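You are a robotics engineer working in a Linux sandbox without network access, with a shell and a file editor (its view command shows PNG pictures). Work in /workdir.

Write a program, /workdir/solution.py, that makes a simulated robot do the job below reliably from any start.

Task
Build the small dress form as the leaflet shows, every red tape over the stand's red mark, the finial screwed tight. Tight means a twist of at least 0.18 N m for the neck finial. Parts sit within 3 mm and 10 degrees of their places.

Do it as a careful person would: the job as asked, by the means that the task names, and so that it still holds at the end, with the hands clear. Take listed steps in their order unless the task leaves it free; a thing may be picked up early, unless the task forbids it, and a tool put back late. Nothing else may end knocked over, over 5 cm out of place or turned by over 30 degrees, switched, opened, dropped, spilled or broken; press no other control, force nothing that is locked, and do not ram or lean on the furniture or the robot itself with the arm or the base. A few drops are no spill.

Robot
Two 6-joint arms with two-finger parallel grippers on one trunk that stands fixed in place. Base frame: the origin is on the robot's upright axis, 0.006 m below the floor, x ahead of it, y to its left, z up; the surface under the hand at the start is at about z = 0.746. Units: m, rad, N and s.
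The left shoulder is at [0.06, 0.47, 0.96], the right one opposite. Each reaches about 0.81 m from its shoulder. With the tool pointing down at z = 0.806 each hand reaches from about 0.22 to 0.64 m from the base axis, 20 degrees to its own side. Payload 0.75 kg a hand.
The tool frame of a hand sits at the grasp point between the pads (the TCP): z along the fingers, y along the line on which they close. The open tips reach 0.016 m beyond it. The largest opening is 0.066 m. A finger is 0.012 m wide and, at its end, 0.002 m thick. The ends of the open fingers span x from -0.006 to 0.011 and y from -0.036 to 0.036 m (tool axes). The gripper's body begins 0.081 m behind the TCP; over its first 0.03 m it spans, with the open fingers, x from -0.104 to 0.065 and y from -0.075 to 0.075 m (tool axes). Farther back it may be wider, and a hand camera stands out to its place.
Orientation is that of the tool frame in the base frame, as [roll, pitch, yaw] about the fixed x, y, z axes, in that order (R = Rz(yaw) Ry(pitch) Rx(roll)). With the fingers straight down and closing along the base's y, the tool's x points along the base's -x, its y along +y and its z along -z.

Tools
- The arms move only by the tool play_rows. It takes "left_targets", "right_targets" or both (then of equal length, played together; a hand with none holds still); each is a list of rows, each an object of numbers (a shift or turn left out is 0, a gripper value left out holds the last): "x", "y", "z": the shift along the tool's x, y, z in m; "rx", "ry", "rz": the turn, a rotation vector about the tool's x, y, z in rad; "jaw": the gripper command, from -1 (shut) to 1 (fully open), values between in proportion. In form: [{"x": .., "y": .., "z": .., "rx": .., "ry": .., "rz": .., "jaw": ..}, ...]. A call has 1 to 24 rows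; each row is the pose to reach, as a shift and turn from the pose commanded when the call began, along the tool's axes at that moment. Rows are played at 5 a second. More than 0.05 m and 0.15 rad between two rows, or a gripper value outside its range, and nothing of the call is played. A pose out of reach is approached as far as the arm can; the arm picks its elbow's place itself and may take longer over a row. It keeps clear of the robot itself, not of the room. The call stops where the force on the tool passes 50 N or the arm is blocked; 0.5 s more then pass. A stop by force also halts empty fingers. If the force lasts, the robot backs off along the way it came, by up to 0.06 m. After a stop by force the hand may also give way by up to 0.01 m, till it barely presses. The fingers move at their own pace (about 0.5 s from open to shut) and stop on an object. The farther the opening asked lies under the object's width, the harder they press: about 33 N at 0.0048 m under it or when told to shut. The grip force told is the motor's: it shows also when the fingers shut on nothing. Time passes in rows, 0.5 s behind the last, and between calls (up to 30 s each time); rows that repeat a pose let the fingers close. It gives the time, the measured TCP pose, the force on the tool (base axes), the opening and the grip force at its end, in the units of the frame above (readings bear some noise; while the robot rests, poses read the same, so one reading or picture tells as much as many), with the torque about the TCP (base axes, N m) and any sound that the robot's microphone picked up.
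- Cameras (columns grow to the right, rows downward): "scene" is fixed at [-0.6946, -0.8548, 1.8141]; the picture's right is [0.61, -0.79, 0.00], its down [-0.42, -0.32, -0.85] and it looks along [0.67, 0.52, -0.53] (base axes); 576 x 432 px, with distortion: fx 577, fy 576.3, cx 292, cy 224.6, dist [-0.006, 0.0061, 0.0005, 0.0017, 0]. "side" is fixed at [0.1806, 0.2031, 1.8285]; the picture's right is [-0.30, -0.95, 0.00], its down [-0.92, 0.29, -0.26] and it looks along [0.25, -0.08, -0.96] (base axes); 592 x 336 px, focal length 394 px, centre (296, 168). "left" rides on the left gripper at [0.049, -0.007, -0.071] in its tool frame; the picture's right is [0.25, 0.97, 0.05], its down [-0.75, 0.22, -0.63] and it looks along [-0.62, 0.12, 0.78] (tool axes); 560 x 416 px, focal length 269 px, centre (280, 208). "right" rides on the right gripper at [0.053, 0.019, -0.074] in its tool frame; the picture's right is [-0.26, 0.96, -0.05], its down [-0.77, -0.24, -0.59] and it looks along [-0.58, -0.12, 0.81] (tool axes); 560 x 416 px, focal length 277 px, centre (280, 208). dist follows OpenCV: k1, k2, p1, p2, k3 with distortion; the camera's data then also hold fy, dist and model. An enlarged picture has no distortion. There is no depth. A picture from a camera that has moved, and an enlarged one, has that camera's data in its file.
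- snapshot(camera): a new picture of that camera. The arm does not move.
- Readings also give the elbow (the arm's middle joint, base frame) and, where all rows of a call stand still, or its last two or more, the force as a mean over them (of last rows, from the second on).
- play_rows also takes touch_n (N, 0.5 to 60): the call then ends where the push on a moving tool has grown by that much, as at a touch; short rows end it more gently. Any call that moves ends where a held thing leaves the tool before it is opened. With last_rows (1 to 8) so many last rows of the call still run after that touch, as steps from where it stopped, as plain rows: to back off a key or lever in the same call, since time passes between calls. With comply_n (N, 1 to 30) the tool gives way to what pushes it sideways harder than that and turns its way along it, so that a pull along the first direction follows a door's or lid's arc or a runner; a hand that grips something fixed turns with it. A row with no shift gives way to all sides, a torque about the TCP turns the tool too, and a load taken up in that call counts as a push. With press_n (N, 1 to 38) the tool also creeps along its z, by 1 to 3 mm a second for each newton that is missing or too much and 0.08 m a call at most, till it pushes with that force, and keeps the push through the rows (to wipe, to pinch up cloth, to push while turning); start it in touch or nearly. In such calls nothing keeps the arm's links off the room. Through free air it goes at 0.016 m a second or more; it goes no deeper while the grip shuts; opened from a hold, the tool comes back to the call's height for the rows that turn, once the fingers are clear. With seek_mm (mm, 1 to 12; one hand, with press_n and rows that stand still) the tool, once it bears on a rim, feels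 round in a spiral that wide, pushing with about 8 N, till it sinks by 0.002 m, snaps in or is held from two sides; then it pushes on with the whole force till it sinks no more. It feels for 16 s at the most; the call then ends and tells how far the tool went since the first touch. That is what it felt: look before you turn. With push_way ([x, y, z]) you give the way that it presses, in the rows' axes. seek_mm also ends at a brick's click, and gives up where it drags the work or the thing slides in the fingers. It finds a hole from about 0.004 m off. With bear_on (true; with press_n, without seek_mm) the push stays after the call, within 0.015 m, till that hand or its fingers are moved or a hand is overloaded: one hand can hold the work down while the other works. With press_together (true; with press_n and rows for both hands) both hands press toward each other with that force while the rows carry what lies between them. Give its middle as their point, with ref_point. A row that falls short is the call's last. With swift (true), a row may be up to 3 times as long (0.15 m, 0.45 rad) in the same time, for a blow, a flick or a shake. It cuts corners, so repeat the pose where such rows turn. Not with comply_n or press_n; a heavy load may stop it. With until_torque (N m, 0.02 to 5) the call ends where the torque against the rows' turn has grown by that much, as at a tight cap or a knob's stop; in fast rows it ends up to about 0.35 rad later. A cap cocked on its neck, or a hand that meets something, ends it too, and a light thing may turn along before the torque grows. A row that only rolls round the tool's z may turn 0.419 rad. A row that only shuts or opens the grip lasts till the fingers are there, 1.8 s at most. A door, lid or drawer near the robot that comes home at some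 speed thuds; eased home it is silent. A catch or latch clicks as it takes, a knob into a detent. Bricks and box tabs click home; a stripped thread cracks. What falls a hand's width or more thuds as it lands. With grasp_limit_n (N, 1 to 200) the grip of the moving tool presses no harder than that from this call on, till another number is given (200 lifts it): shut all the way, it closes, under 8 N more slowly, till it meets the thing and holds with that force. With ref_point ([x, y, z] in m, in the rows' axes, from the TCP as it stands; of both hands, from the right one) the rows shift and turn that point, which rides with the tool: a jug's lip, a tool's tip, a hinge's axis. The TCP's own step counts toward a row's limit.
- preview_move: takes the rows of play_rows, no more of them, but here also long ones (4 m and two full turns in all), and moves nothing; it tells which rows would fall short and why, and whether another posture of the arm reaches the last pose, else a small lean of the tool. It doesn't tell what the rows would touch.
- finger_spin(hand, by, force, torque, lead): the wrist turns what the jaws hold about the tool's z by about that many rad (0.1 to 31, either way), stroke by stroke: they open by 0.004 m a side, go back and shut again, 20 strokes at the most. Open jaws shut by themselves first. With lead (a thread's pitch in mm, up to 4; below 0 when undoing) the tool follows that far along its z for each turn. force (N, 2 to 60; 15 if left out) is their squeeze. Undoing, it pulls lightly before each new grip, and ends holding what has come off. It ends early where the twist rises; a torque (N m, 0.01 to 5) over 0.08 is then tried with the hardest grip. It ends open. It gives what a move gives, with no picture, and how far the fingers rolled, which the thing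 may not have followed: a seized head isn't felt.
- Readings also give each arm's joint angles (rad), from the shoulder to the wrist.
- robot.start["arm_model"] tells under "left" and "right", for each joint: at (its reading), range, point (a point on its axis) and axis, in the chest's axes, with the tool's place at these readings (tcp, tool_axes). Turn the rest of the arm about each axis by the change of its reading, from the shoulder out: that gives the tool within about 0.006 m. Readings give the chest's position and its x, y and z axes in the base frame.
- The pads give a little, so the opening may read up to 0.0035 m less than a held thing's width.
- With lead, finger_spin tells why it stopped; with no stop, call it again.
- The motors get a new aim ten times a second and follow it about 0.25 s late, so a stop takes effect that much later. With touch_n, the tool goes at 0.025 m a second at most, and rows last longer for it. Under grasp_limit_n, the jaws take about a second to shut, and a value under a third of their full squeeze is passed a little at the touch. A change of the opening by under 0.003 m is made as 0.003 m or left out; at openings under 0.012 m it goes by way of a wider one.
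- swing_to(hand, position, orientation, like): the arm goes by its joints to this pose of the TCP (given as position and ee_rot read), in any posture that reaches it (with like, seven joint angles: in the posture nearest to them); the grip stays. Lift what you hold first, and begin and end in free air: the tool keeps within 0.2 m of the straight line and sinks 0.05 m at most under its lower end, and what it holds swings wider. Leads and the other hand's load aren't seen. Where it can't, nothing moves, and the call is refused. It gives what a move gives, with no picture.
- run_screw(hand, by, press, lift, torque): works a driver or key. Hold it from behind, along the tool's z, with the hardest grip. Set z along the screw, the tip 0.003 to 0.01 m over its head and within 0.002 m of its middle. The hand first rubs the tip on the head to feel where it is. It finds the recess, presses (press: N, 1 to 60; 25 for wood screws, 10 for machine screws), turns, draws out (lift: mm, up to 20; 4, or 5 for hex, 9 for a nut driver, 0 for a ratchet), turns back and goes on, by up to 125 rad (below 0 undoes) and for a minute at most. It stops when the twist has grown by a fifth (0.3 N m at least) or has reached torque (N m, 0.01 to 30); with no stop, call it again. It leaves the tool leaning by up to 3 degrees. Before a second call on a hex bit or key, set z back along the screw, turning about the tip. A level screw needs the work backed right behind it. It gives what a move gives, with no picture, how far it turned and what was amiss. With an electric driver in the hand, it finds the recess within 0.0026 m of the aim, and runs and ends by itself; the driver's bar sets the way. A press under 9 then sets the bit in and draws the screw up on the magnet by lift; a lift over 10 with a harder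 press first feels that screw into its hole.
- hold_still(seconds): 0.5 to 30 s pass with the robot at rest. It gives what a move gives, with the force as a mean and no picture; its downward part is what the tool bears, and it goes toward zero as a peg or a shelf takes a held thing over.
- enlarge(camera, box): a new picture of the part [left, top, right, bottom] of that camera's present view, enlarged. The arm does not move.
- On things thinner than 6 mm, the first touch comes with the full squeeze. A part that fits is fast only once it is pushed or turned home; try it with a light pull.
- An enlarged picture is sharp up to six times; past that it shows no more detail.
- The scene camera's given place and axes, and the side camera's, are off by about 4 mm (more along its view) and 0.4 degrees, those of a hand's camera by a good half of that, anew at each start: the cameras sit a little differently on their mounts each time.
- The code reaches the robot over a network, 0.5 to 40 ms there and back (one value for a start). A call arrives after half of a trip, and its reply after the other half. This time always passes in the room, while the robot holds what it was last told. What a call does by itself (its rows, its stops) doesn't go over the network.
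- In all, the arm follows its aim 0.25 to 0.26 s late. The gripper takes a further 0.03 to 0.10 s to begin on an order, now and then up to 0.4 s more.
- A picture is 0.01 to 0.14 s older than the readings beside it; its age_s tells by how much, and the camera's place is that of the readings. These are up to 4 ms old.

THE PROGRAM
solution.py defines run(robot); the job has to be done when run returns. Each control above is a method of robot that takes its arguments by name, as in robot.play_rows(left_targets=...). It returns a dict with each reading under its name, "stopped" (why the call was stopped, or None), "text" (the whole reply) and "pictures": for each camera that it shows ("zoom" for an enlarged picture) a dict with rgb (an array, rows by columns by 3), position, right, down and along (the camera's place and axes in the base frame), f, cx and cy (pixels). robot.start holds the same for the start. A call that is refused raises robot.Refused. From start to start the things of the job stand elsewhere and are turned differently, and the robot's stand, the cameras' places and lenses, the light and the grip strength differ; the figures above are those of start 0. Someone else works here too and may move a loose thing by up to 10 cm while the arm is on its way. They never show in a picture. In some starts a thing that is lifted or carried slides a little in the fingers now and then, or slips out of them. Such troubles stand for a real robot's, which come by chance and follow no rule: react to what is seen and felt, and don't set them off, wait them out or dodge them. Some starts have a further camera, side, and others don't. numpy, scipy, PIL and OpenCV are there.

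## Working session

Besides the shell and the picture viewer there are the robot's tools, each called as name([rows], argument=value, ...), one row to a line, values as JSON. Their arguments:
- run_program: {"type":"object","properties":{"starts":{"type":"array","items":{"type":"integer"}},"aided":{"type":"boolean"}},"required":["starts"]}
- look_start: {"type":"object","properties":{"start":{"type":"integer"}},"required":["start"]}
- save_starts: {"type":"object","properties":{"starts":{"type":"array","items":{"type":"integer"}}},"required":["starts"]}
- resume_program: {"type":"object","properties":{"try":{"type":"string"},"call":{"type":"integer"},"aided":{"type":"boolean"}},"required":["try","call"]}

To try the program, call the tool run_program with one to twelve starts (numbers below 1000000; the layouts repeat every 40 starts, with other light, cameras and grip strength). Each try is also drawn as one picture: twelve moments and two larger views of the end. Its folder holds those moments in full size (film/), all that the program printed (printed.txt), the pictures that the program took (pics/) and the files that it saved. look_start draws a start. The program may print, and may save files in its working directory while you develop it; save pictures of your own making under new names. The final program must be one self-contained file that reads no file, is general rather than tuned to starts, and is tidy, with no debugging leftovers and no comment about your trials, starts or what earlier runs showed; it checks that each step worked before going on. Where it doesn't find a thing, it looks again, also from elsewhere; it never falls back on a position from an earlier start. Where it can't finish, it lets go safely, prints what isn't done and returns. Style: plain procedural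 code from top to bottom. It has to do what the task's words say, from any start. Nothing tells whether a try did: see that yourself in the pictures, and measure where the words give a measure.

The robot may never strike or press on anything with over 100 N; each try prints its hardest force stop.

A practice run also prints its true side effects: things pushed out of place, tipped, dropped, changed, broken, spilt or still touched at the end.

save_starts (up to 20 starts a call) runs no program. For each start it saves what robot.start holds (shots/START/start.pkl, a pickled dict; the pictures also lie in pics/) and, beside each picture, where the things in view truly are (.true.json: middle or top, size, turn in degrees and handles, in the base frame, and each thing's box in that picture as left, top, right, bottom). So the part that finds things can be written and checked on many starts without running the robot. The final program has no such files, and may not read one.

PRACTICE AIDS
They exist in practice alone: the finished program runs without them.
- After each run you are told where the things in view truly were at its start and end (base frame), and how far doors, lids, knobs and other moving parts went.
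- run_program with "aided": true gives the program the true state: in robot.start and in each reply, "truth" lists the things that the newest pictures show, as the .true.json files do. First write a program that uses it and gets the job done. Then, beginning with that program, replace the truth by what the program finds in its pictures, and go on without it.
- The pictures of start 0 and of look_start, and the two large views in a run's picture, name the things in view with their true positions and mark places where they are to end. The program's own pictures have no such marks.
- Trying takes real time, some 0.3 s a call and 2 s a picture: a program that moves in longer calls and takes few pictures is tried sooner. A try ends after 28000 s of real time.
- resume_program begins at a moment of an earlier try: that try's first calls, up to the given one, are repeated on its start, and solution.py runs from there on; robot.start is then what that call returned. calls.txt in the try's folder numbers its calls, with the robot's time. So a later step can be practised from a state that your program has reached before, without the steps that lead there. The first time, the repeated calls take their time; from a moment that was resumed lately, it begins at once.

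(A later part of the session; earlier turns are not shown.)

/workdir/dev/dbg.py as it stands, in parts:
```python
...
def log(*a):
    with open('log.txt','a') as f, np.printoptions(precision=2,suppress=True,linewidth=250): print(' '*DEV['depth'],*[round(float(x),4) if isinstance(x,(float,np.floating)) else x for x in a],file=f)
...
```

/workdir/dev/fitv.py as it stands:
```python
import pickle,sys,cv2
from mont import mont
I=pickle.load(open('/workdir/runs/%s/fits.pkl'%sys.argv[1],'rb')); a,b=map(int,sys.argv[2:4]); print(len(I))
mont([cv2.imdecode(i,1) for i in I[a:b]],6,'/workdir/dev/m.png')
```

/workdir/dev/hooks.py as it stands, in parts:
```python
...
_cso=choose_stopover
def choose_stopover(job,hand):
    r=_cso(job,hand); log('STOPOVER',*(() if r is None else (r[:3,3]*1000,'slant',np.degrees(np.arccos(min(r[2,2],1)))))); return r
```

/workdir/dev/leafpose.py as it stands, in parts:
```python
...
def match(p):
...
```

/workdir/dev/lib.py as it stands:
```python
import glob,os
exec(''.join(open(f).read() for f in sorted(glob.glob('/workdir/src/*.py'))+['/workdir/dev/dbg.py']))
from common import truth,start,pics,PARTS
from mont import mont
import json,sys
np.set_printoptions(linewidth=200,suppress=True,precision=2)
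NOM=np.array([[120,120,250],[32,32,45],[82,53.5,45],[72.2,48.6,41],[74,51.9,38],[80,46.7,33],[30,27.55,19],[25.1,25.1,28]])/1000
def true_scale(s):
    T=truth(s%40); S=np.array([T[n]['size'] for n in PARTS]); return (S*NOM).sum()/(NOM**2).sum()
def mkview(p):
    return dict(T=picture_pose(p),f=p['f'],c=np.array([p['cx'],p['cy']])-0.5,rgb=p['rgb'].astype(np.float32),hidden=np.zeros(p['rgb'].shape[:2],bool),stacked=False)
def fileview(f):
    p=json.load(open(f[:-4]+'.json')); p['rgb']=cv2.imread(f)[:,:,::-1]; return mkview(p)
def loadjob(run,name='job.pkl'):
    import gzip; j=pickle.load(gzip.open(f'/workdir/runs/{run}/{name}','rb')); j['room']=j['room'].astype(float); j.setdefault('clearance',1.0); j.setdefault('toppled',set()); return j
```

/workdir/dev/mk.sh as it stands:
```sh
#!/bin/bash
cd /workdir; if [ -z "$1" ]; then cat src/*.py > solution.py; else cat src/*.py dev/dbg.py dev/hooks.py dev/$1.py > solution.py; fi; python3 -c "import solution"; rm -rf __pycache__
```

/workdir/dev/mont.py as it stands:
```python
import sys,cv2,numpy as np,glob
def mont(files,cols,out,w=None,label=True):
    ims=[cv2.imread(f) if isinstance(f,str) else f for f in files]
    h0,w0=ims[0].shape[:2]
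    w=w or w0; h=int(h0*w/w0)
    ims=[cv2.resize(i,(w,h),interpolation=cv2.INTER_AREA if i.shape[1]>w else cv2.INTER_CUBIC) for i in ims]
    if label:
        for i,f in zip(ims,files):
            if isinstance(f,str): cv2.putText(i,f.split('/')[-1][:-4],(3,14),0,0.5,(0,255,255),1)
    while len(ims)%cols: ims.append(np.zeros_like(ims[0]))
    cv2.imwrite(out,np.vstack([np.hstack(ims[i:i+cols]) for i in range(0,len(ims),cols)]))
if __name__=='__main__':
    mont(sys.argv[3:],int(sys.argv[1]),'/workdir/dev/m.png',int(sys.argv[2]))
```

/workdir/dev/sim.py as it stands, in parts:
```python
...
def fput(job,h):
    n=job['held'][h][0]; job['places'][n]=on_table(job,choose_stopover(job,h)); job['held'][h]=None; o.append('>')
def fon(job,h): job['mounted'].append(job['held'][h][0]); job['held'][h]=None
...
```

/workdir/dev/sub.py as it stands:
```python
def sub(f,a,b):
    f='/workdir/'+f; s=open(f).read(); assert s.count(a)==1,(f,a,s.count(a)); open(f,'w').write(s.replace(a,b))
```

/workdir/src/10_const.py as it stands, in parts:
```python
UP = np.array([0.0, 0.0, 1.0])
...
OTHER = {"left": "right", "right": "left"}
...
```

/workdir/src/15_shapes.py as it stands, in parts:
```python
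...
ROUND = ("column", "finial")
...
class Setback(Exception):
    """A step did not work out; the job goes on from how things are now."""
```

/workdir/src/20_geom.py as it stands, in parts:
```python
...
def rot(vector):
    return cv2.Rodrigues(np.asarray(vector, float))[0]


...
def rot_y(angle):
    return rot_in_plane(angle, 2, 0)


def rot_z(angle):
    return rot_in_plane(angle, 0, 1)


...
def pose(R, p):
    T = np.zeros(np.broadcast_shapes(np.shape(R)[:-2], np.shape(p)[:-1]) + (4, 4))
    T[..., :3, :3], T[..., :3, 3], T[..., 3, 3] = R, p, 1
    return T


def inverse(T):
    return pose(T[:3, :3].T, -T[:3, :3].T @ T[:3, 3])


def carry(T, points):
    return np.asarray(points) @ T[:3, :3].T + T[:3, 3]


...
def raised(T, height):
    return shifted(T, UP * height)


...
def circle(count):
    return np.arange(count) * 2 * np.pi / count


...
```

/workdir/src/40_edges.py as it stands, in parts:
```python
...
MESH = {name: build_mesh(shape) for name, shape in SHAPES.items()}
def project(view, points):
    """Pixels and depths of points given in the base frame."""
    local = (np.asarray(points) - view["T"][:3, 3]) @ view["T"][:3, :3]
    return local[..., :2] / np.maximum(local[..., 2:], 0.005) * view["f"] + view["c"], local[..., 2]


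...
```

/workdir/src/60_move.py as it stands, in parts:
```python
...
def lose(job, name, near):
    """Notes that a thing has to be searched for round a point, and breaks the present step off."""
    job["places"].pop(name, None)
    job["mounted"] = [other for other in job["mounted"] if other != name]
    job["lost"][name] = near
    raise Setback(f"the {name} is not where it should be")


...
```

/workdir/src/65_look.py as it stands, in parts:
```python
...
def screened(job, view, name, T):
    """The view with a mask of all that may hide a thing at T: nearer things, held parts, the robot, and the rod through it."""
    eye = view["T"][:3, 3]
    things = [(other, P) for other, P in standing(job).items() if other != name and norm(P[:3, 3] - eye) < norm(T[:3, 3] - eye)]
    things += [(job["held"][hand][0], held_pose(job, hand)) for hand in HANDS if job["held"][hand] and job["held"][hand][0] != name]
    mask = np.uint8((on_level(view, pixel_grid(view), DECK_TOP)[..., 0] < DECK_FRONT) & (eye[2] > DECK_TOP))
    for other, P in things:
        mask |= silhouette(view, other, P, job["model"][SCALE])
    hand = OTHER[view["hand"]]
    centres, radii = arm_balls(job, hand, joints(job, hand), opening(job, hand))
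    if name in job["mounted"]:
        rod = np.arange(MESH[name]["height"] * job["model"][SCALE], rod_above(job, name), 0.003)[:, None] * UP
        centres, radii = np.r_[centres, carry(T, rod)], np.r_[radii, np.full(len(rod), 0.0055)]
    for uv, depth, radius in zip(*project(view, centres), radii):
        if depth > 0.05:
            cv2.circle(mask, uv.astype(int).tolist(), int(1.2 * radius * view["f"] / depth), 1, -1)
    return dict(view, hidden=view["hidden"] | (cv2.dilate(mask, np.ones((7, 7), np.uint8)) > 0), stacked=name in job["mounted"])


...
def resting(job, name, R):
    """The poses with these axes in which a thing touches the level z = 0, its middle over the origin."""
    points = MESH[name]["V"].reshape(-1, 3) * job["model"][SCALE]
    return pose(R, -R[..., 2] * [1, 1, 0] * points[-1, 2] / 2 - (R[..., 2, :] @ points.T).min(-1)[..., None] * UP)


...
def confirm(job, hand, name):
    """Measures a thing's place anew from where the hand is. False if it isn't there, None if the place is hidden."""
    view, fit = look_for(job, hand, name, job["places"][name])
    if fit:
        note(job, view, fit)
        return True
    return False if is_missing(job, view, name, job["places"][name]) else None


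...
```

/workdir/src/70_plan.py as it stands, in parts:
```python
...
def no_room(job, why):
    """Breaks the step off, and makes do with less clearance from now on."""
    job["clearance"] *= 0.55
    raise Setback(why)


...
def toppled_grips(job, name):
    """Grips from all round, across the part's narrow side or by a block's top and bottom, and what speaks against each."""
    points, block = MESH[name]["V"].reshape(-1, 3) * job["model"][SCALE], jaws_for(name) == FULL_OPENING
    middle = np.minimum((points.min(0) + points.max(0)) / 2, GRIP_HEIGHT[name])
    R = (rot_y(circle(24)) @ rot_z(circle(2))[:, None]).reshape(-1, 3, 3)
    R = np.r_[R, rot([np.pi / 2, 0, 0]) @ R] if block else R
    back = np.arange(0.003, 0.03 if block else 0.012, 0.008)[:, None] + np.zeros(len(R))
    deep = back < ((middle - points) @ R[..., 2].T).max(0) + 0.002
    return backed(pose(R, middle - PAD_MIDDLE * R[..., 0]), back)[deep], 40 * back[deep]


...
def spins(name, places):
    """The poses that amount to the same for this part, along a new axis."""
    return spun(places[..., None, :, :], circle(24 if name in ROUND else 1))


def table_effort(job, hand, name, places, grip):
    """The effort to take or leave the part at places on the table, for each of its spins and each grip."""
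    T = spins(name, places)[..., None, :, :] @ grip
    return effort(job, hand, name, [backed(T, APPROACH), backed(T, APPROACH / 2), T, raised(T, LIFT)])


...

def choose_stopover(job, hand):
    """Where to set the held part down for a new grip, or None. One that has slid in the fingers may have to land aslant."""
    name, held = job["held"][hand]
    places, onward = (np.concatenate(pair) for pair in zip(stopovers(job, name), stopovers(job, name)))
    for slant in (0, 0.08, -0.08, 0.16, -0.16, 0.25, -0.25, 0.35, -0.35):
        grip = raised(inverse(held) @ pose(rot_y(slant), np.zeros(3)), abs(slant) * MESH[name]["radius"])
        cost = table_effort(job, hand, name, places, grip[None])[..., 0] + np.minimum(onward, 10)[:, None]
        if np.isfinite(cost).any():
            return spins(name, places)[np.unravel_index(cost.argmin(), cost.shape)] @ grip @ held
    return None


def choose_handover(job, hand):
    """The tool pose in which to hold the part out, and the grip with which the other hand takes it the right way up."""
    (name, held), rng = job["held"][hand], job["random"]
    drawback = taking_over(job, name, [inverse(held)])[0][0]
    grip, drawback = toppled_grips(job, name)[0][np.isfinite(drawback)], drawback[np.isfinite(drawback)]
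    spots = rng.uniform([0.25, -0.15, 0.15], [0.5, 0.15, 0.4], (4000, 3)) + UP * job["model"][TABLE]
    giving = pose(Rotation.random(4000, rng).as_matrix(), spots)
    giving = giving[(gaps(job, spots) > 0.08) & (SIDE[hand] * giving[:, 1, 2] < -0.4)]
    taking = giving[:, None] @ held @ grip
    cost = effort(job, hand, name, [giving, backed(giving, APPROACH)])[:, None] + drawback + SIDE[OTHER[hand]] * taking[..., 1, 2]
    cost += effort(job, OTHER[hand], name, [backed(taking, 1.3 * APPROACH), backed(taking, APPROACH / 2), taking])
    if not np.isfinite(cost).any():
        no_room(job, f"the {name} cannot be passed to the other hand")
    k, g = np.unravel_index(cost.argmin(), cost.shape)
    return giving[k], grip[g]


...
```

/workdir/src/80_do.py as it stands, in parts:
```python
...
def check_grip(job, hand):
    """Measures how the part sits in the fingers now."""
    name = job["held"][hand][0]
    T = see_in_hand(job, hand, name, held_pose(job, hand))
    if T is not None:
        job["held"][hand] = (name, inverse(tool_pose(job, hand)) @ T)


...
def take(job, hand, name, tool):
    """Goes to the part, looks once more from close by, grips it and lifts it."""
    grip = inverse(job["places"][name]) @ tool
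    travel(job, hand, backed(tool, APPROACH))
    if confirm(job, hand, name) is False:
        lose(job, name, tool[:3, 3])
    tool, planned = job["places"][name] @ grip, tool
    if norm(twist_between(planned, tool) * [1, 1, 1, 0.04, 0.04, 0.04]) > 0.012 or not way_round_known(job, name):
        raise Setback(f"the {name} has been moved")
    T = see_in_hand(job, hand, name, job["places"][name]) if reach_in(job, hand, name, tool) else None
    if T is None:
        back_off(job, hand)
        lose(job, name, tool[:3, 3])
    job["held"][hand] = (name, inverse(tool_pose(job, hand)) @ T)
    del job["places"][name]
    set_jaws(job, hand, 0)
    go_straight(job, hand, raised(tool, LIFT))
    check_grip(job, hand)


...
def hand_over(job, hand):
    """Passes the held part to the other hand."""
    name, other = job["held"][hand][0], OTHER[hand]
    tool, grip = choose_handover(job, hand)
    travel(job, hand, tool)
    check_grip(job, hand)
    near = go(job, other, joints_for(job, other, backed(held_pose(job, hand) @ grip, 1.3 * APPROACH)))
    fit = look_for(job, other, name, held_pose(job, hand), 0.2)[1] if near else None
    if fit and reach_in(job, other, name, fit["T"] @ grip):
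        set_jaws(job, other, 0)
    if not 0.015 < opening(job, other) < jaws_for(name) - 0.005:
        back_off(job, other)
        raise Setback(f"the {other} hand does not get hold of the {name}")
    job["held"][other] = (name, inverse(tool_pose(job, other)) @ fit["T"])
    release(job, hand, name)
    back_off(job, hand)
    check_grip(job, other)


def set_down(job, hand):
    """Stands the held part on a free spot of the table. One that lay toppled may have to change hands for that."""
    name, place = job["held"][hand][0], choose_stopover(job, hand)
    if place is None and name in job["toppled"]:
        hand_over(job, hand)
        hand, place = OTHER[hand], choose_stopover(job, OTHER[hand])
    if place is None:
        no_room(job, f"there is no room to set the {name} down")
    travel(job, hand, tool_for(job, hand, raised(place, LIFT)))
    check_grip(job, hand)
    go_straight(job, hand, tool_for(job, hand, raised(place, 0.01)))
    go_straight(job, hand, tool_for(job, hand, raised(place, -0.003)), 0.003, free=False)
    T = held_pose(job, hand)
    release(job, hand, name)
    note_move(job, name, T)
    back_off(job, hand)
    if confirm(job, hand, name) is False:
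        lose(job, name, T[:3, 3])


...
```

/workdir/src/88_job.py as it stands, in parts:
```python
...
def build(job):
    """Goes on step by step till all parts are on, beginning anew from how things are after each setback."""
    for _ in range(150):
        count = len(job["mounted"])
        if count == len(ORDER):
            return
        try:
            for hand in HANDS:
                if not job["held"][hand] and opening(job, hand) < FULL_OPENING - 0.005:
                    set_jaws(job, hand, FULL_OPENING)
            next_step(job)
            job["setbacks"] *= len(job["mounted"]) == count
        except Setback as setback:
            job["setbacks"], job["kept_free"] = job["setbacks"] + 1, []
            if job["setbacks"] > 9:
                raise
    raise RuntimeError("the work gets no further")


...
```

run_program(starts=[3,18], aided=true)

```text
start 3: the program ran to its end; ended at 1189 s after 691 calls; force stops 0; side effects: none; picture: runs/039_start3/film.png
truly, at the start (base frame, m): dress form stand middle [0.278, 0.078, 0.86], turned 74.0 degrees; turned column middle [0.309, 0.298, 0.755], turned 16.0 degrees; hip block middle [0.24, 0.326, 0.755], turned 41.0 degrees; waist block middle [0.321, 0.445, 0.753], turned 75.0 degrees; bust block middle [0.271, -0.266, 0.751], turned 158.0 degrees; shoulder block middle [0.52, -0.03, 0.748], turned -147.0 degrees; neck block middle [0.377, 0.016, 0.741], turned 131.0 degrees; neck finial middle [0.35, 0.252, 0.746], turned -107.0 degrees; dress form leaflet middle [0.553, 0.361, 0.858], turned -83.0 degrees
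truly, at the end (base frame, m): dress form stand middle [0.278, 0.078, 0.86], turned 74.0 degrees; turned column middle [0.279, 0.078, 0.775], turned -66.0 degrees; hip block middle [0.276, 0.078, 0.821], turned 74.0 degrees; waist block middle [0.277, 0.079, 0.866], turned 74.0 degrees; bust block middle [0.281, 0.077, 0.906], turned 74.0 degrees; shoulder block middle [0.278, 0.078, 0.943], turned 74.0 degrees; neck block middle [0.571, -0.081, 0.745], turned 19.0 degrees; neck finial middle [0.35, 0.252, 0.746], turned -107.0 degrees; floss box middle [0.307, -0.534, 0.741], turned 19.0 degrees
truly, parts that move: pink mailer left inner wall turns from 90 (shut) to 0 (open) degrees: 0 at the start, 0 to 0 on the way, 0 at the end; pink mailer left wall top turns from 90 (shut) to 0 (open) degrees: 0 at the start, 0 to 0 on the way, 0 at the end; pink mailer left outer wall turns from 90 (shut) to 0 (open) degrees: -0 at the start, -0 to -0 on the way, -0 at the end; pink mailer left front ear turns from 90 (shut) to 0 (open) degrees: -0 at the start, -0 to -0 on the way, -0 at the end
setback: the column is not where it should be
setback: the hip is not where it should be
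setback: the left hand does not get hold of the hip
setback: the waist is not where it should be
setback: the bust is not where it should be
setback: the shoulder is not where it should be
setback: the shoulder cannot be reached
setback: the shoulder is not where it should be
setback: the shoulder is not where it should be
setback: the neck is not where it should be
setback: the neck cannot be reached
setback: the neck cannot be reached
setback: the neck cannot be reached
setback: the neck cannot be reached
setback: the neck cannot be reached
setback: the neck cannot be reached
setback: the neck cannot be reached
setback: the neck cannot be reached
setback: the neck cannot be reached
Not done: the neck cannot be reached. Still to be fitted: neck, finial.

start 18: the program ran to its end; ended at 571 s after 312 calls; force stops 0; side effects: df hip is still touched; picture: runs/039_start18/film.png
truly, at the start (base frame, m): dress form stand middle [0.332, -0.191, 0.857], turned -122.0 degrees; turned column middle [0.435, 0.019, 0.76], turned 150.0 degrees; hip block middle [0.489, 0.171, 0.76], turned -11.0 degrees; waist block middle [0.537, -0.158, 0.758], turned 37.0 degrees; bust block middle [0.474, -0.395, 0.756], turned -164.0 degrees; shoulder block middle [0.298, -0.466, 0.754], turned -149.0 degrees; neck block middle [0.296, -0.306, 0.747], turned 109.0 degrees; neck finial middle [0.507, -0.33, 0.752], turned -129.0 degrees
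truly, at the end (base frame, m): dress form stand middle [0.332, -0.191, 0.857], turned -122.0 degrees; turned column middle [0.332, -0.19, 0.779], turned 146.0 degrees; hip block middle [0.311, -0.002, 1.092], turned 120.0 degrees; waist block middle [0.537, -0.158, 0.758], turned 37.0 degrees; bust block middle [0.474, -0.395, 0.756], turned -164.0 degrees; shoulder block middle [0.298, -0.466, 0.754], turned -149.0 degrees; neck block middle [0.296, -0.306, 0.747], turned 109.0 degrees; neck finial middle [0.507, -0.33, 0.752], turned -129.0 degrees; dress form leaflet middle [0.725, -0.167, 0.866], turned -124.0 degrees
setback: the column is not where it should be
setback: the column cannot be brought to the rod
setback: the hip is not where it should be
setback: the right hand does not get hold of the hip
setback: the right hand does not get hold of the hip
setback: the right hand does not get hold of the hip
setback: the right hand does not get hold of the hip
setback: the right hand does not get hold of the hip
setback: the right hand does not get hold of the hip
setback: the right hand does not get hold of the hip
setback: the right hand does not get hold of the hip
setback: the right hand does not get hold of the hip
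Not done: the right hand does not get hold of the hip. Still to be fitted: hip, waist, bust, shoulder, neck, finial.
The hands are not clear: the right hand does not get hold of the hip.
```

```bash
cd /workdir/runs; grep -E "DROP|TOPPLED|SETBACK|ODD|> find|> hand_over|STOPOVER" 039_start3/log.txt | uniq | cut -c1-150; grep -A3 "> hand_over" 039_start3/log.txt | grep look | cut -c1-100;  sed -n '/DROP hip/,$p' 039_start18/log.txt | grep -E "look|ODD|TOPP" | cut -c1-150; cd ../dev; python3 fitv.py 039_start18 -18 -6
```

```text
 DROP column -0.3013
 SETBACK 173 the column is not where it should be
 > find column call 173 t 162 cpu 31
  TOPPLED 181 column 0.91 1.0 tilt 90.55 up [-1.   -0.01 -0.01] mid [ 301.1  -127.68  749.98] [0.299, -0.13, 0.748] 90
  TOPPLED 195 column 0.93 1.0 tilt 90.1238 up [-1.   -0.03 -0.  ] mid [ 301.63 -126.81  749.22] [0.299, -0.13, 0.748] 90
  STOPOVER [348.   -84.   733.08] slant 0.0
 DROP hip -0.0667
 SETBACK 265 the hip is not where it should be
 > find hip call 265 t 327 cpu 44
  TOPPLED 274 hip 0.96 1.0 tilt 96.9892 up [ 0.05 -0.99 -0.12] mid [ 418.46 -114.37  762.75] [0.415, -0.118, 0.759] 97
  TOPPLED 277 hip 0.88 1.0 tilt 97.2625 up [ 0.06 -0.99 -0.13] mid [ 418.76 -113.89  762.42] [0.415, -0.118, 0.759] 97
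  STOPOVER
  > hand_over right call 284 t 370 cpu 55
 SETBACK 292 the left hand does not get hold of the hip
  STOPOVER
  > hand_over right call 292 t 392 cpu 57
  STOPOVER [492.    84.   732.38] slant 0.0
 DROP waist 0.2856
 SETBACK 382 the waist is not where it should be
 > find waist call 382 t 591 cpu 74
 DROP bust -0.1337
 SETBACK 452 the bust is not where it should be
 > find bust call 452 t 722 cpu 81
  TOPPLED 456 bust 0.87 1.0 tilt 75.9062 up [0.06 0.97 0.24] mid [ 323.32 -140.24  759.54] [0.319, -0.143, 0.757] 76
  TOPPLED 461 bust 0.87 1.0 tilt 75.9834 up [0.06 0.97 0.24] mid [ 324.21 -139.98  760.27] [0.319, -0.143, 0.757] 76
  STOPOVER
  > hand_over right call 467 t 743 cpu 86
  STOPOVER [292.   300.   731.35] slant 0.0
 SETBACK 544 the shoulder is not where it should be
 > find shoulder call 544 t 901 cpu 95
 SETBACK 548 the shoulder cannot be reached
 DROP shoulder 0.0075
 SETBACK 563 the shoulder is not where it should be
 > find shoulder call 563 t 937 cpu 99
  TOPPLED 567 shoulder 0.93 1.0 tilt 179.9348 up [-0. -0. -1.] mid [ 472.6  -120.3   749.07] [0.47, -0.125, 0.748] 180
  TOPPLED 572 shoulder 0.87 1.0 tilt 179.7753 up [-0.  0. -1.] mid [ 472.24 -119.66  749.42] [0.47, -0.125, 0.748] 180
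  STOPOVER
  > hand_over right call 580 t 959 cpu 104
  STOPOVER [ 364.   -156.    731.73] slant 0.0
  ODD 601 play_rows {'stopped': 'stopped in row 9 (left hand): the held thing left the tool; the commanded pose is now the measured one', 'heard': 'th
 SETBACK 601 the shoulder is not where it should be
 > find shoulder call 602 t 1008 cpu 106
 DROP neck 0.0806
 SETBACK 676 the neck is not where it should be
 > find neck call 676 t 1155 cpu 114
  TOPPLED 685 neck 0.83 1.0 tilt 93.2215 up [-0.69 -0.72 -0.06] mid [570.47 -76.35 746.47] [0.571, -0.081, 0.745] 94
 SETBACK 686 the neck cannot be reached
   look 290 left hip False 0.59 0.45 missing False
   look 300 left hip True 0.89 0.34 off [ 0.3  2.2  0.7 -0.7 -0.3  1. ] err [  4.9  -6.9  42.4  -0.8
   look 474 left bust True 0.71 0.37 off [ 1.   0.5  0.  -0.7  0.8  0.1] err [ 10.6  -8.   29.2   0.
   look 586 left shoulder True 0.85 0.27 off [ 0.5  0.9  1.4 -0.3  0.2 -0.1] err [ 0.7 -5.6  4.8  1.
  TOPPLED 204 hip 0.88 1.0 tilt 97.3091 up [-0.   -0.99 -0.13] mid [481.11 -22.56 767.11] [0.484, -0.023, 0.764] 97
  look 208 left hip True 0.87 1.0 off [ 0.8 -0.2 -2.  -2.1 -0.7 -0.5] err [17.   6.4 25.3  0.3 97. ]
  TOPPLED 209 hip 0.87 1.0 tilt 97.3325 up [-0.04 -0.99 -0.13] mid [481.88 -22.68 765.09] [0.484, -0.023, 0.764] 97
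   look 224 right hip False missing False
   look 233 right hip False missing False
   look 243 right hip False missing False
   look 254 right hip False missing False
   look 265 right hip False missing False
   look 276 right hip False missing False
   look 285 right hip False missing False
   look 293 right hip False missing False
   look 301 right hip False missing False
    look 310 right hip False missing False
38
```

View /workdir/dev/m.png

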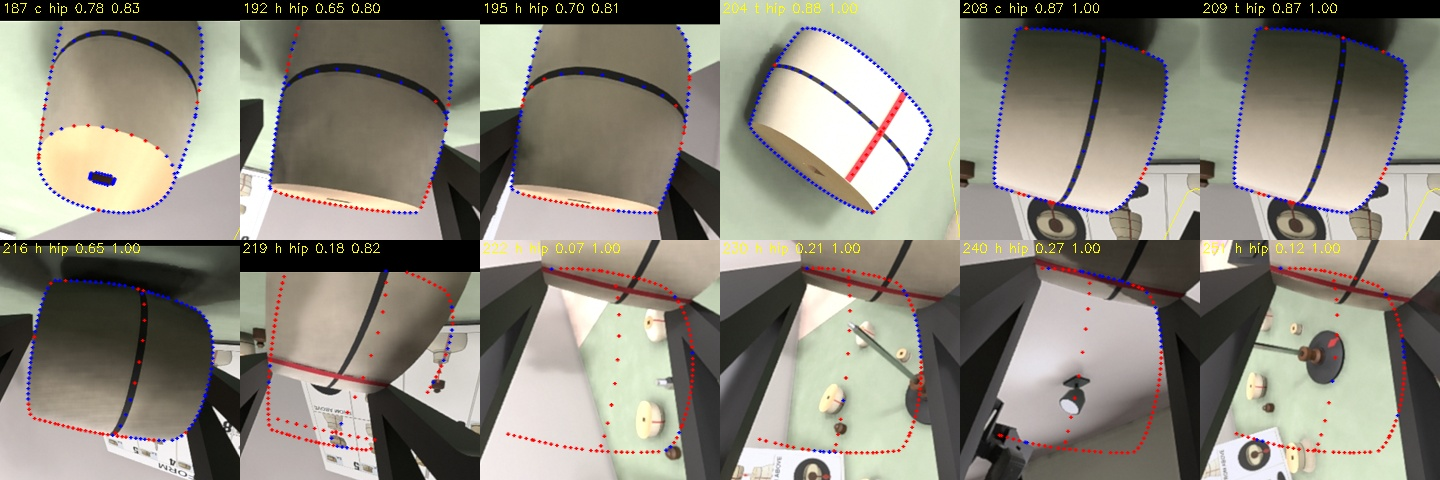

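```bash
cd /workdir/dev; cat > tmpe.py <<'E'
from sub import sub
sub('src/70_plan.py','''    R = (rot_y(circle(24)) @ rot_z(circle(2))[:, None]).reshape(-1, 3, 3)
    R = np.r_[R, rot([np.pi / 2, 0, 0]) @ R] if block else R
''','''    sides = np.array([np.eye(3), rot([np.pi / 2, 0, 0])]) if block else rot_z(circle(1 if name in ROUND else 8) / 2)
    R = (sides[:, None, None] @ rot_y(circle(24))[:, None] @ rot_z(circle(2))).reshape(-1, 3, 3)
''')
sub('src/70_plan.py','40 * back[deep]','(back[deep] / 0.013) ** 2')
sub('src/70_plan.py','''def choose_stopover(job, hand):
    """Where to set the held part down for a new grip, or None. One that has slid in the fingers may have to land aslant."""
''','''def choose_stopover(job, hand, slants):
    """Where to put the held part down, at the first of these slants that the grip allows; or None."""
''')
sub('src/70_plan.py','''    for slant in (0, 0.08, -0.08, 0.16, -0.16, 0.25, -0.25, 0.35, -0.35):
        grip = raised(inverse(held) @ pose(rot_y(slant), np.zeros(3)), abs(slant) * MESH[name]["radius"])
        cost = table_effort(job, hand, name, places, grip[None])[..., 0] + np.minimum(onward, 10)[:, None]
        if np.isfinite(cost).any():
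            return spins(name, places)[np.unravel_index(cost.argmin(), cost.shape)] @ grip @ held
''','''    for landing in resting(job, name, slants):
        cost = table_effort(job, hand, name, places, landing[None] @ inverse(held))[..., 0] + np.minimum(onward, 10)[:, None]
        if np.isfinite(cost).any():
            return spins(name, places)[np.unravel_index(cost.argmin(), cost.shape)] @ landing
''')
sub('src/80_do.py','''    """Stands the held part on a free spot of the table. One that lay toppled may have to change hands for that."""
    name, place = job["held"][hand][0], choose_stopover(job, hand)
    if place is None and name in job["toppled"]:
        hand_over(job, hand)
        hand, place = OTHER[hand], choose_stopover(job, OTHER[hand])
    if place is None:
''','''    """Stands the held part on a free spot, or else lays it there. One that lay toppled may have to change hands first."""
    name, upright = job["held"][hand][0], rot_y(np.array([0, 0.08, -0.08, 0.16, -0.16, 0.25, -0.25, 0.35, -0.35]))
    if name in job["toppled"] and choose_stopover(job, hand, upright) is None and (hand_over(job, hand) or hand_over(job, hand)):
        hand = OTHER[hand]
    place = choose_stopover(job, hand, np.r_[upright, rot_y(np.pi / 2) @ rot_z(circle(4)[::-1]), [rot_y(np.pi)]])
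    if place is None:
''')
sub('src/80_do.py','''    """Passes the held part to the other hand."""
    name, other = job["held"][hand][0], OTHER[hand]
    tool, grip = choose_handover(job, hand)
''','''    """Passes the held part to the other hand. False if that does not get hold of it."""
    name, other = job["held"][hand][0], OTHER[hand]
    tool, grip = choose_handover(job, hand)
    if tool is None:
        return False
''')
sub('src/80_do.py','''        raise Setback(f"the {other} hand does not get hold of the {name}")
''','''        return False
''')
sub('src/80_do.py','''    check_grip(job, other)
''','''    check_grip(job, other)
    return True
''')
sub('src/70_plan.py','''        no_room(job, f"the {name} cannot be passed to the other hand")
''','''        return None, None
''')
sub('src/80_do.py','''    if confirm(job, hand, name) is False:
        lose(job, name, T[:3, 3])''','''    if T[2, 2] < 0.9 or confirm(job, hand, name) is False:
        lose(job, name, T[:3, 3])''')
sub('src/65_look.py','''        if depth > 0.05:
''','''        if 0.05 < depth < project(view, carry(T, UP * min(MESH[name]["height"] / 2, 0.02)))[1] + radius:
''')
sub('src/88_job.py','''            job["setbacks"] *= len(job["mounted"]) == count
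''','''            if len(job["mounted"]) > count:
                job.update(setbacks=0, clearance=1.0)
''')
sub('src/88_job.py','job["setbacks"] > 9','job["setbacks"] > 14')
sub('dev/hooks.py','''def choose_stopover(job,hand):
    r=_cso(job,hand)''','''def choose_stopover(job,hand,s):
    r=_cso(job,hand,s)''')
sub('dev/sim.py','choose_stopover(job,h))','choose_stopover(job,h,rot_y(np.array([0,.1,-.1]))))')
E
python3 tmpe.py; cd ..; dev/mk.sh t13
```

```text
(no output)
```

run_program(starts=[43,58,1,38], aided=true)

```text
start 43: the program ran to its end; ended at 316 s after 206 calls; force stops 0; side effects: none; picture: runs/040_start43/film.png
truly, at the start (base frame, m): dress form stand middle [0.278, 0.078, 0.86], turned 74.0 degrees; turned column middle [0.309, 0.298, 0.755], turned 16.0 degrees; hip block middle [0.24, 0.326, 0.755], turned 41.0 degrees; waist block middle [0.321, 0.445, 0.753], turned 75.0 degrees; bust block middle [0.271, -0.266, 0.751], turned 158.0 degrees; shoulder block middle [0.52, -0.03, 0.748], turned -147.0 degrees; neck block middle [0.377, 0.016, 0.741], turned 131.0 degrees; neck finial middle [0.35, 0.252, 0.746], turned -107.0 degrees; dress form leaflet middle [0.553, 0.361, 0.858], turned -83.0 degrees; black thread cone middle [0.675, -0.131, 0.788], turned -171.0 degrees
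truly, at the end (base frame, m): dress form stand middle [0.278, 0.078, 0.86], turned 74.0 degrees; turned column middle [0.308, -0.067, 0.748], turned 52.0 degrees; hip block middle [0.24, 0.326, 0.755], turned 41.0 degrees; waist block middle [0.321, 0.445, 0.753], turned 75.0 degrees; bust block middle [0.271, -0.266, 0.751], turned 158.0 degrees; shoulder block middle [0.52, -0.03, 0.748], turned -147.0 degrees; neck block middle [0.377, 0.016, 0.741], turned 131.0 degrees; neck finial middle [0.35, 0.252, 0.746], turned -107.0 degrees; floss box middle [0.307, -0.534, 0.741], turned 19.0 degrees
truly, parts that move: pink mailer left inner wall turns from 90 (shut) to 0 (open) degrees: 0 at the start, 0 to 0 on the way, 0 at the end
setback: the column is not where it should be
setback: the stand is not where it should be
setback: the column is not where it should be
setback: the column cannot be brought to the rod
setback: the column cannot be brought to the rod
setback: the column cannot be brought to the rod
setback: the column cannot be brought to the rod
setback: the column cannot be brought to the rod
setback: the column cannot be brought to the rod
setback: the column cannot be brought to the rod
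setback: the column cannot be brought to the rod
setback: the column cannot be brought to the rod
setback: the column cannot be brought to the rod
setback: the column cannot be brought to the rod
setback: the column cannot be brought to the rod
Not done: the column cannot be brought to the rod. Still to be fitted: column, hip, waist, bust, shoulder, neck, finial.

start 58: the program ran to its end; ended at 197 s after 177 calls; force stops 0; side effects: none; picture: runs/040_start58/film.png
truly, at the start (base frame, m): dress form stand middle [0.332, -0.191, 0.857], turned -122.0 degrees; turned column middle [0.435, 0.019, 0.76], turned 150.0 degrees; hip block middle [0.489, 0.171, 0.76], turned -11.0 degrees; waist block middle [0.537, -0.158, 0.758], turned 37.0 degrees; bust block middle [0.474, -0.395, 0.756], turned -164.0 degrees; shoulder block middle [0.298, -0.466, 0.754], turned -149.0 degrees; neck block middle [0.296, -0.306, 0.747], turned 109.0 degrees; neck finial middle [0.507, -0.33, 0.752], turned -129.0 degrees; dress form leaflet middle [0.725, -0.167, 0.866], turned -124.0 degrees
truly, at the end (base frame, m): dress form stand middle [0.332, -0.191, 0.857], turned -122.0 degrees; turned column middle [0.734, 0.051, 0.754], turned -63.0 degrees; hip block middle [0.489, 0.171, 0.76], turned -11.0 degrees; waist block middle [0.537, -0.158, 0.758], turned 37.0 degrees; bust block middle [0.474, -0.395, 0.756], turned -164.0 degrees; shoulder block middle [0.298, -0.466, 0.754], turned -149.0 degrees; neck block middle [0.296, -0.306, 0.747], turned 109.0 degrees; neck finial middle [0.507, -0.33, 0.752], turned -129.0 degrees
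setback: the column is not where it should be
setback: the column cannot be reached
setback: the column cannot be reached
setback: the column cannot be reached
setback: the column cannot be reached
setback: the column cannot be reached
setback: the column cannot be reached
setback: the column cannot be reached
setback: the column cannot be reached
setback: the column cannot be reached
setback: the column cannot be reached
setback: the column cannot be reached
setback: the column cannot be reached
setback: the column cannot be reached
setback: the column cannot be reached
Not done: the column cannot be reached. Still to be fitted: column, hip, waist, bust, shoulder, neck, finial.

start 1: the program ran to its end; ended at 2285 s after 1217 calls; force stops 0; side effects: none; picture: runs/040_start1/film.png
truly, at the start (base frame, m): dress form stand middle [0.375, -0.079, 0.881], turned -177.0 degrees; turned column middle [0.503, -0.048, 0.77], turned 178.0 degrees; hip block middle [0.622, -0.211, 0.77], turned 139.0 degrees; waist block middle [0.505, -0.362, 0.768], turned -138.0 degrees; bust block middle [0.332, 0.188, 0.766], turned -102.0 degrees; shoulder block middle [0.478, 0.149, 0.764], turned 169.0 degrees; neck block middle [0.365, -0.254, 0.756], turned 109.0 degrees; neck finial middle [0.598, -0.043, 0.761], turned -179.0 degrees; dress form leaflet middle [0.682, 0.24, 0.873], turned -83.0 degrees
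truly, at the end (base frame, m): dress form stand middle [0.376, -0.08, 0.881], turned -177.0 degrees; turned column middle [0.377, -0.08, 0.792], turned -129.0 degrees; hip block middle [0.376, -0.082, 0.84], turned -177.0 degrees; waist block middle [0.377, -0.08, 0.887], turned -177.0 degrees; bust block middle [0.376, -0.076, 0.929], turned -177.0 degrees; shoulder block middle [0.376, -0.079, 0.968], turned -176.0 degrees; neck block middle [0.376, -0.079, 0.996], turned -178.0 degrees; neck finial middle [0.294, 0.114, 0.759], turned -101.0 degrees; floss box middle [0.376, -0.612, 0.754], turned -14.0 degrees
truly, parts that move: pink mailer left inner wall turns from 90 (shut) to 0 (open) degrees: 0 at the start, 0 to 0 on the way, 0 at the end; pink mailer left wall top turns from 90 (shut) to 0 (open) degrees: 0 at the start, 0 to 0 on the way, 0 at the end; pink mailer left outer wall turns from 90 (shut) to 0 (open) degrees: -0 at the start, -0 to -0 on the way, -0 at the end; pink mailer left back ear turns from 90 (shut) to 0 (open) degrees: 0 at the start, 0 to 0 on the way, 0 at the end; pink mailer left front ear turns from 90 (shut) to 0 (open) degrees: -0 at the start, -0 to -0 on the way, -0 at the end
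setback: the column is not where it should be
setback: the hip is not where it should be
setback: the waist is not where it should be
setback: the bust is not where it should be
setback: the bust is not where it should be
setback: the bust is not where it should be
setback: the bust is not where it should be
setback: the bust is not where it should be
setback: the shoulder is not where it should be
setback: the shoulder is not where it should be
setback: the neck is not where it should be
setback: the finial is not where it should be
setback: the finial cannot be brought to the rod
setback: the finial cannot be brought to the rod
setback: the finial cannot be brought to the rod
setback: the finial cannot be brought to the rod
setback: the finial cannot be brought to the rod
setback: the finial cannot be brought to the rod
setback: the finial cannot be brought to the rod
setback: the finial cannot be brought to the rod
setback: the finial cannot be brought to the rod
setback: the finial cannot be brought to the rod
setback: the finial cannot be brought to the rod
setback: the finial cannot be brought to the rod
setback: the finial cannot be brought to the rod
setback: the finial cannot be brought to the rod
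Not done: the finial cannot be brought to the rod. Still to be fitted: finial.

start 38: the program ran to its end; ended at 299 s after 196 calls; force stops 0; side effects: none; picture: runs/040_start38/film.png
truly, at the start (base frame, m): dress form stand middle [0.385, 0.071, 0.874], turned -122.0 degrees; turned column middle [0.425, -0.133, 0.769], turned -52.0 degrees; hip block middle [0.528, 0.045, 0.769], turned 131.0 degrees; waist block middle [0.447, 0.237, 0.767], turned -75.0 degrees; bust block middle [0.313, -0.257, 0.766], turned 47.0 degrees; shoulder block middle [0.345, 0.409, 0.763], turned -171.0 degrees; neck block middle [0.546, -0.084, 0.756], turned -104.0 degrees; neck finial middle [0.245, 0.338, 0.761], turned -166.0 degrees; floss box middle [0.347, -0.548, 0.756], turned 56.0 degrees; dress form leaflet middle [0.65, 0.364, 0.87], turned -83.0 degrees; pencil cup middle [0.685, -0.071, 0.794], turned 163.0 degrees
truly, at the end (base frame, m): dress form stand middle [0.385, 0.071, 0.874], turned -122.0 degrees; turned column middle [0.805, -0.184, 0.763], turned -2.0 degrees; hip block middle [0.528, 0.045, 0.769], turned 131.0 degrees; waist block middle [0.447, 0.237, 0.767], turned -75.0 degrees; bust block middle [0.313, -0.257, 0.766], turned 47.0 degrees; shoulder block middle [0.345, 0.409, 0.763], turned -171.0 degrees; neck block middle [0.546, -0.084, 0.756], turned -104.0 degrees; neck finial middle [0.245, 0.338, 0.761], turned -166.0 degrees; floss box middle [0.347, -0.548, 0.756], turned 56.0 degrees
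truly, parts that move: pink mailer left inner wall turns from 90 (shut) to 0 (open) degrees: 0 at the start, 0 to 0 on the way, 0 at the end; pink mailer left wall top turns from 90 (shut) to 0 (open) degrees: 0 at the start, 0 to 0 on the way, 0 at the end; pink mailer left outer wall turns from 90 (shut) to 0 (open) degrees: -0 at the start, -0 to -0 on the way, -0 at the end; pink mailer left back ear turns from 90 (shut) to 0 (open) degrees: 0 at the start, 0 to 0 on the way, 0 at the end; pink mailer left lid wing turns from 90 (shut) to 0 (open) degrees: 0 at the start, 0 to 0 on the way, 0 at the end; pink mailer left front ear turns from 90 (shut) to 0 (open) degrees: -0 at the start, -0 to -0 on the way, -0 at the end
setback: the column is not where it should be
setback: the column cannot be reached
setback: the column cannot be reached
setback: the column cannot be reached
setback: the column cannot be reached
setback: the column cannot be reached
setback: the column cannot be reached
setback: the column cannot be reached
setback: the column cannot be reached
setback: the column cannot be reached
setback: the column cannot be reached
setback: the column cannot be reached
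setback: the column cannot be reached
setback: the column cannot be reached
setback: the column cannot be reached
Not done: the column cannot be reached. Still to be fitted: column, hip, waist, bust, shoulder, neck, finial.
```

```bash
cd /workdir/runs; sed -n '/DROP/,$p' 040_start43/log.txt | uniq | cut -c1-150 | head -30; echo; sed -n '/DROP bust/,$p' 040_start1/log.txt | grep -vE "lower|stand True|AT TIP|STAND" | uniq | cut -c1-135 | head -120 | grep -E "DROP|TOPPLED|SETBACK|ODD|> find|> hand_over|STOPOVER|NONE|False"
```

```text
 DROP column 0.0543
 SETBACK 139 the column is not where it should be
 > find column call 139 t 150 cpu 22
  TOPPLED 147 column 0.9 1.0 tilt 90.0955 up [-1.  0. -0.] mid [325.71 -92.62 747.31] [0.323, -0.096, 0.748] 90
  TOPPLED 149 column 0.9 1.0 tilt 90.1288 up [-1.    0.01 -0.  ] mid [325.73 -92.68 747.39] [0.323, -0.096, 0.748] 90
 look 153 right stand True 0.77 0.96 off [-0.4  0.2 -0.3 -0.2  0.1 -0.2] err [ 0.5  2.9 -1.5  0.2  0. ]
 look 156 right stand True 0.74 0.81 off [ 0.1  0.1 -0.8  0.1  0.3 -0.1] err [ 0.6  3.6 -1.2  0.2  0. ]
 look 159 right stand True 0.75 1.0 off [-1.3  0.  -0.1  0.3  0.   0.3] err [-0.6  3.8 -0.6  0.5  0. ]
 look 161 right stand True 0.75 1.0 off [-0.7  0.5 -0.4  0.1  0.2  0. ] err [-1.1  4.4 -0.4  0.6  0. ]
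 SETBACK 161 the stand is not where it should be
 > find stand call 161 t 198 cpu 26
 look 170 left stand False 0.52 1.0 missing False
 look 173 left stand False 0.64 0.9 missing False
 look 175 left stand True 0.89 1.0 off [ 0.1  0.7  0.4 -0.2  0.2 -0.1] err [0.7 3.1 0.2 0.4 0. ]
 look 177 left stand True 0.85 1.0 off [-0.1 -0.2  0.6 -0.1  0.2  0.1] err [0.6 2.9 0.4 0.5 0. ]
 STAND [278.79  80.94] 74.503
 > take left column call 177 t 237 cpu 29
  ODD 179 play_rows {'left hand out of reach, approached as far as the arm can': "row 15 (row 15: the arm would meet the robot's body; short by 0.01 m
  look 180 left column True 0.87 1.0 off [ 0.4 -0.1  0.9  0.4 -0.2 -0. ] err [ 20.5 -11.   23.5  -0.   90. ]
  TOPPLED 181 column 0.87 1.0 tilt 90.007 up [-1. -0. -0.] mid [326.11 -92.79 748.37] [0.323, -0.096, 0.748] 90
  in hand 188 column 0.77 1.0 opening 0.0521 moved [ 0.5  0.1  0.2 -0.  -0.1 -0. ] err [ 3.1  3.7  0.5 -0.  90. ]
  ODD 190 play_rows {'stopped': 'stopped in row 6 (left hand): the held thing left the tool; the commanded pose is now the measured one', 'stopped in 
 SETBACK 190 the column is not where it should be
 > find column call 191 t 257 cpu 30
  TOPPLED 200 column 0.92 1.0 tilt 89.9576 up [-1.   -0.01  0.  ] mid [310.79 -64.07 747.49] [0.308, -0.067, 0.748] 90
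 SETBACK 201 the column cannot be brought to the rod
 > clear_hands call 201 t 277 cpu 64

 DROP bust -0.0811
 SETBACK 448 the bust is not where it should be
 > find bust call 448 t 721 cpu 63
  TOPPLED 550 bust 0.82 1.0 tilt 76.8224 up [0.06 0.97 0.23] mid [398.48 314.01 775.12] [0.398, 0.319, 0.773] 76
  TOPPLED 553 bust 0.86 1.0 tilt 75.7607 up [0.06 0.97 0.25] mid [398.7  313.77 775.41] [0.398, 0.319, 0.773] 76
  STOPOVER
  > hand_over left call 560 t 967 cpu 86
   look 565 right bust False 0.61 0.52 missing False
  > hand_over left call 567 t 984 cpu 86
   look 575 right bust False missing False
  STOPOVER [376.46  45.12 776.49] slant 90.0
 SETBACK 589 the bust is not where it should be
 > find bust call 589 t 1036 cpu 89
  TOPPLED 595 bust 0.92 1.0 tilt 103.2685 up [ 0.07  0.97 -0.23] mid [351.    43.3  776.39] [0.35, 0.047, 0.773] 103
  TOPPLED 600 bust 0.93 1.0 tilt 103.0784 up [ 0.05  0.97 -0.23] mid [351.35  43.75 776.38] [0.35, 0.047, 0.773] 103
  STOPOVER
  > hand_over left call 609 t 1070 cpu 93
   look 617 right bust False 0.6 0.55 missing False
  > hand_over left call 619 t 1100 cpu 94
   look 627 right bust False 0.62 0.4 missing False
  STOPOVER [368.35  62.36 776.49] slant 90.0
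 SETBACK 642 the bust is not where it should be
 > find bust call 642 t 1154 cpu 96
  TOPPLED 646 bust 0.91 0.9 tilt 102.8435 up [ 0.05  0.97 -0.22] mid [342.62  60.13 775.9 ] [0.342, 0.064, 0.773] 103
  TOPPLED 650 bust 0.91 1.0 tilt 103.1409 up [ 0.05  0.97 -0.23] mid [342.62  60.02 776.21] [0.342, 0.064, 0.773] 103
  STOPOVER
  > hand_over left call 658 t 1178 cpu 101
   look 665 right bust False missing False
  > hand_over left call 667 t 1204 cpu 102
   look 675 right bust False 0.54 0.48 missing False
  STOPOVER [376.26  63.03 776.49] slant 90.0
 SETBACK 691 the bust is not where it should be
 > find bust call 691 t 1265 cpu 104
  TOPPLED 760 bust 0.79 0.95 tilt 102.5687 up [-0.04  0.98 -0.22] mid [351.27  54.78 777.56] [0.35, 0.06, 0.773] 103
  TOPPLED 770 bust 0.87 0.86 tilt 103.1603 up [-0.06  0.97 -0.23] mid [350.86  56.35 776.49] [0.35, 0.06, 0.773] 103
  STOPOVER
  > hand_over left call 781 t 1428 cpu 123
   look 787 right bust False missing False
  > hand_over left call 789 t 1451 cpu 123
   look 797 right bust False 0.65 0.39 missing False
  STOPOVER [376.45  61.2  776.49] slant 90.0
 SETBACK 812 the bust is not where it should be
 > find bust call 812 t 1506 cpu 126
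  TOPPLED 822 bust 0.86 0.95 tilt 102.9101 up [ 0.06  0.97 -0.22] mid [351.04  58.72 776.11] [0.351, 0.063, 0.773] 103
  TOPPLED 830 bust 0.94 1.0 tilt 103.1447 up [ 0.05  0.97 -0.23] mid [351.35  58.69 776.05] [0.351, 0.063, 0.773] 103
  STOPOVER
  > hand_over left call 840 t 1561 cpu 131
   look 847 right bust False 0.62 0.33 missing False
  > hand_over left call 849 t 1587 cpu 132
  STOPOVER [ 484.   -180.    745.22] slant 0.0
 DROP shoulder 0.0001
 SETBACK 939 the shoulder is not where it should be
 > find shoulder call 939 t 1758 cpu 141
  TOPPLED 944 shoulder 0.94 0.92 tilt 179.8453 up [ 0.  0. -1.] mid [336.63 181.86 764.77] [0.336, 0.186, 0.764] 180
```

```bash
cd /workdir/runs; sed -n '/> hand_over left call 560/,+8p' 040_start1/log.txt | cut -c1-150; cd ../dev; cat > fitv.py <<'E'
import pickle,sys,cv2,re
from mont import mont
run=sys.argv[1]; I=pickle.load(open('/workdir/runs/%s/fits.pkl'%run,'rb'))
L=[l for l in open('/workdir/runs/%s/log.txt'%run) if re.match(r'\s*(look \d+ \w+ \w+ \w+|in hand \d+ \w+|TOPPLED \d+ \w+) [01]\.',l)]
print(len(I),len(L)); want=sys.argv[2:]
mont([cv2.imdecode(i,1) for i,l in zip(I,L) if re.search(r'\d+',l)[0] in want],6,'/workdir/dev/m.png')
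E
python3 fitv.py 040_start1 560 565 617 627 675 797; cp m.png m1.png; python3 fitv.py 040_start43 153 156 170 173 180 188; python3 -c "
import cv2,numpy as np; cv2.imwrite('m.png',np.vstack([cv2.imread('m1.png'),cv2.imread('m.png')]))"; grep -E "ODD" ../runs/040_start43/log.txt | cut -c1-330; cat replay.py
```

```text
  > hand_over left call 560 t 967 cpu 86
   in hand 562 bust 0.72 1.0 opening 0.0401 moved [ 0.9  1.1 -1.6  0.2 -1.8 -1.8] err [ -1.1  -3.8  -1.3   1.8 141. ]
   look 565 right bust False 0.61 0.52 missing False
  < FALSE hand_over
  > hand_over left call 567 t 984 cpu 86
   in hand 572 bust 0.73 1.0 opening 0.0401 moved [ 0.3 -0.2 -0.3 -0.  -0.   0. ] err [-1.3 -3.6 -0.4 -0.6 96. ]
   look 575 right bust False missing False
  < FALSE hand_over
  STOPOVER [376.46  45.12 776.49] slant 90.0
185 185
19 19
  ODD 179 play_rows {'left hand out of reach, approached as far as the arm can': "row 15 (row 15: the arm would meet the robot's body; short by 0.01 m and 0.017 rad)"}
  ODD 190 play_rows {'stopped': 'stopped in row 6 (left hand): the held thing left the tool; the commanded pose is now the measured one', 'stopped in row 6 (left hand)': 'the held thing left the tool; the commanded pose is now the measured one'}
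import lib
from lib import *
LAST={}
_fit=lib.fit_shape
def _f(view,*a):
    f=_fit(view,*a)
    if f and (LAST.get('view') is not view or f['score']>LAST['fit']['score']): LAST['view'],LAST['fit']=view,f
    return f
lib.fit_shape=_f
class Pic:
    def __init__(s,run,n):
        L=[int(l.split()[0]) for l in open(f'/workdir/runs/{run}/calls.txt') if 'enlarge' in l or 'snapshot' in l]; F=sorted((int(os.path.basename(f).split('_')[0]),f) for f in glob.glob(f'/workdir/runs/{run}/pics/*.png')); f=s.file=F[-len(L):][L.index(n)][1]; p=json.load(open(f[:-4]+'.json')); p['rgb']=cv2.imread(f)[:,:,::-1]; s.p=p
    def enlarge(s,**k): return dict(pictures=dict(zoom=s.p))
    def snapshot(s,camera): return dict(pictures={camera:s.p})
def setup(job,run,n,hand):
    job['robot']=Pic(run,n); T=picture_pose(job['robot'].p)@inverse(job['mount'][hand])
    job['readings']=dict(job['readings'],**{hand+'_position':T[:3,3],hand+'_ee_rot':Rotation.from_matrix(T[:3,:3]).as_euler('xyz')}); LAST.clear()
_C={}
def again(run,n,do=True):
    if run not in _C: _C[run]=loadjob(run),pickle.load(open(f'/workdir/runs/{run}/rec.pkl','rb'))
    job,R=_C[run]; a,j=R[n]; job=dict(job,**j); job['robot']=Pic(run,n); LAST.clear()
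    return job,a,do and getattr(lib,a[0])(job,*(a[1:4] if a[0]=='see_in_hand' else a[1:]))
def sheet(I,n=5):
    n=min(len(I),n); I=I+[I[0]*0]*(-len(I)%n); cv2.imwrite('/workdir/dev/m.png',np.vstack([np.hstack(I[i:i+n]) for i in range(0,len(I),n)]))
if __name__=='__main__':
    I=[]
    for a in sys.argv[1:]:
        run,calls=a.split(':')
        for c in calls.split(','):
            again(run,int(c)); I.append(draw(LAST['view'],LAST['fit'],320,c) if LAST else cv2.resize(Pic(run,int(c)).p['rgb'][:,:,::-1],(320,320)))
    sheet(I,4)
```

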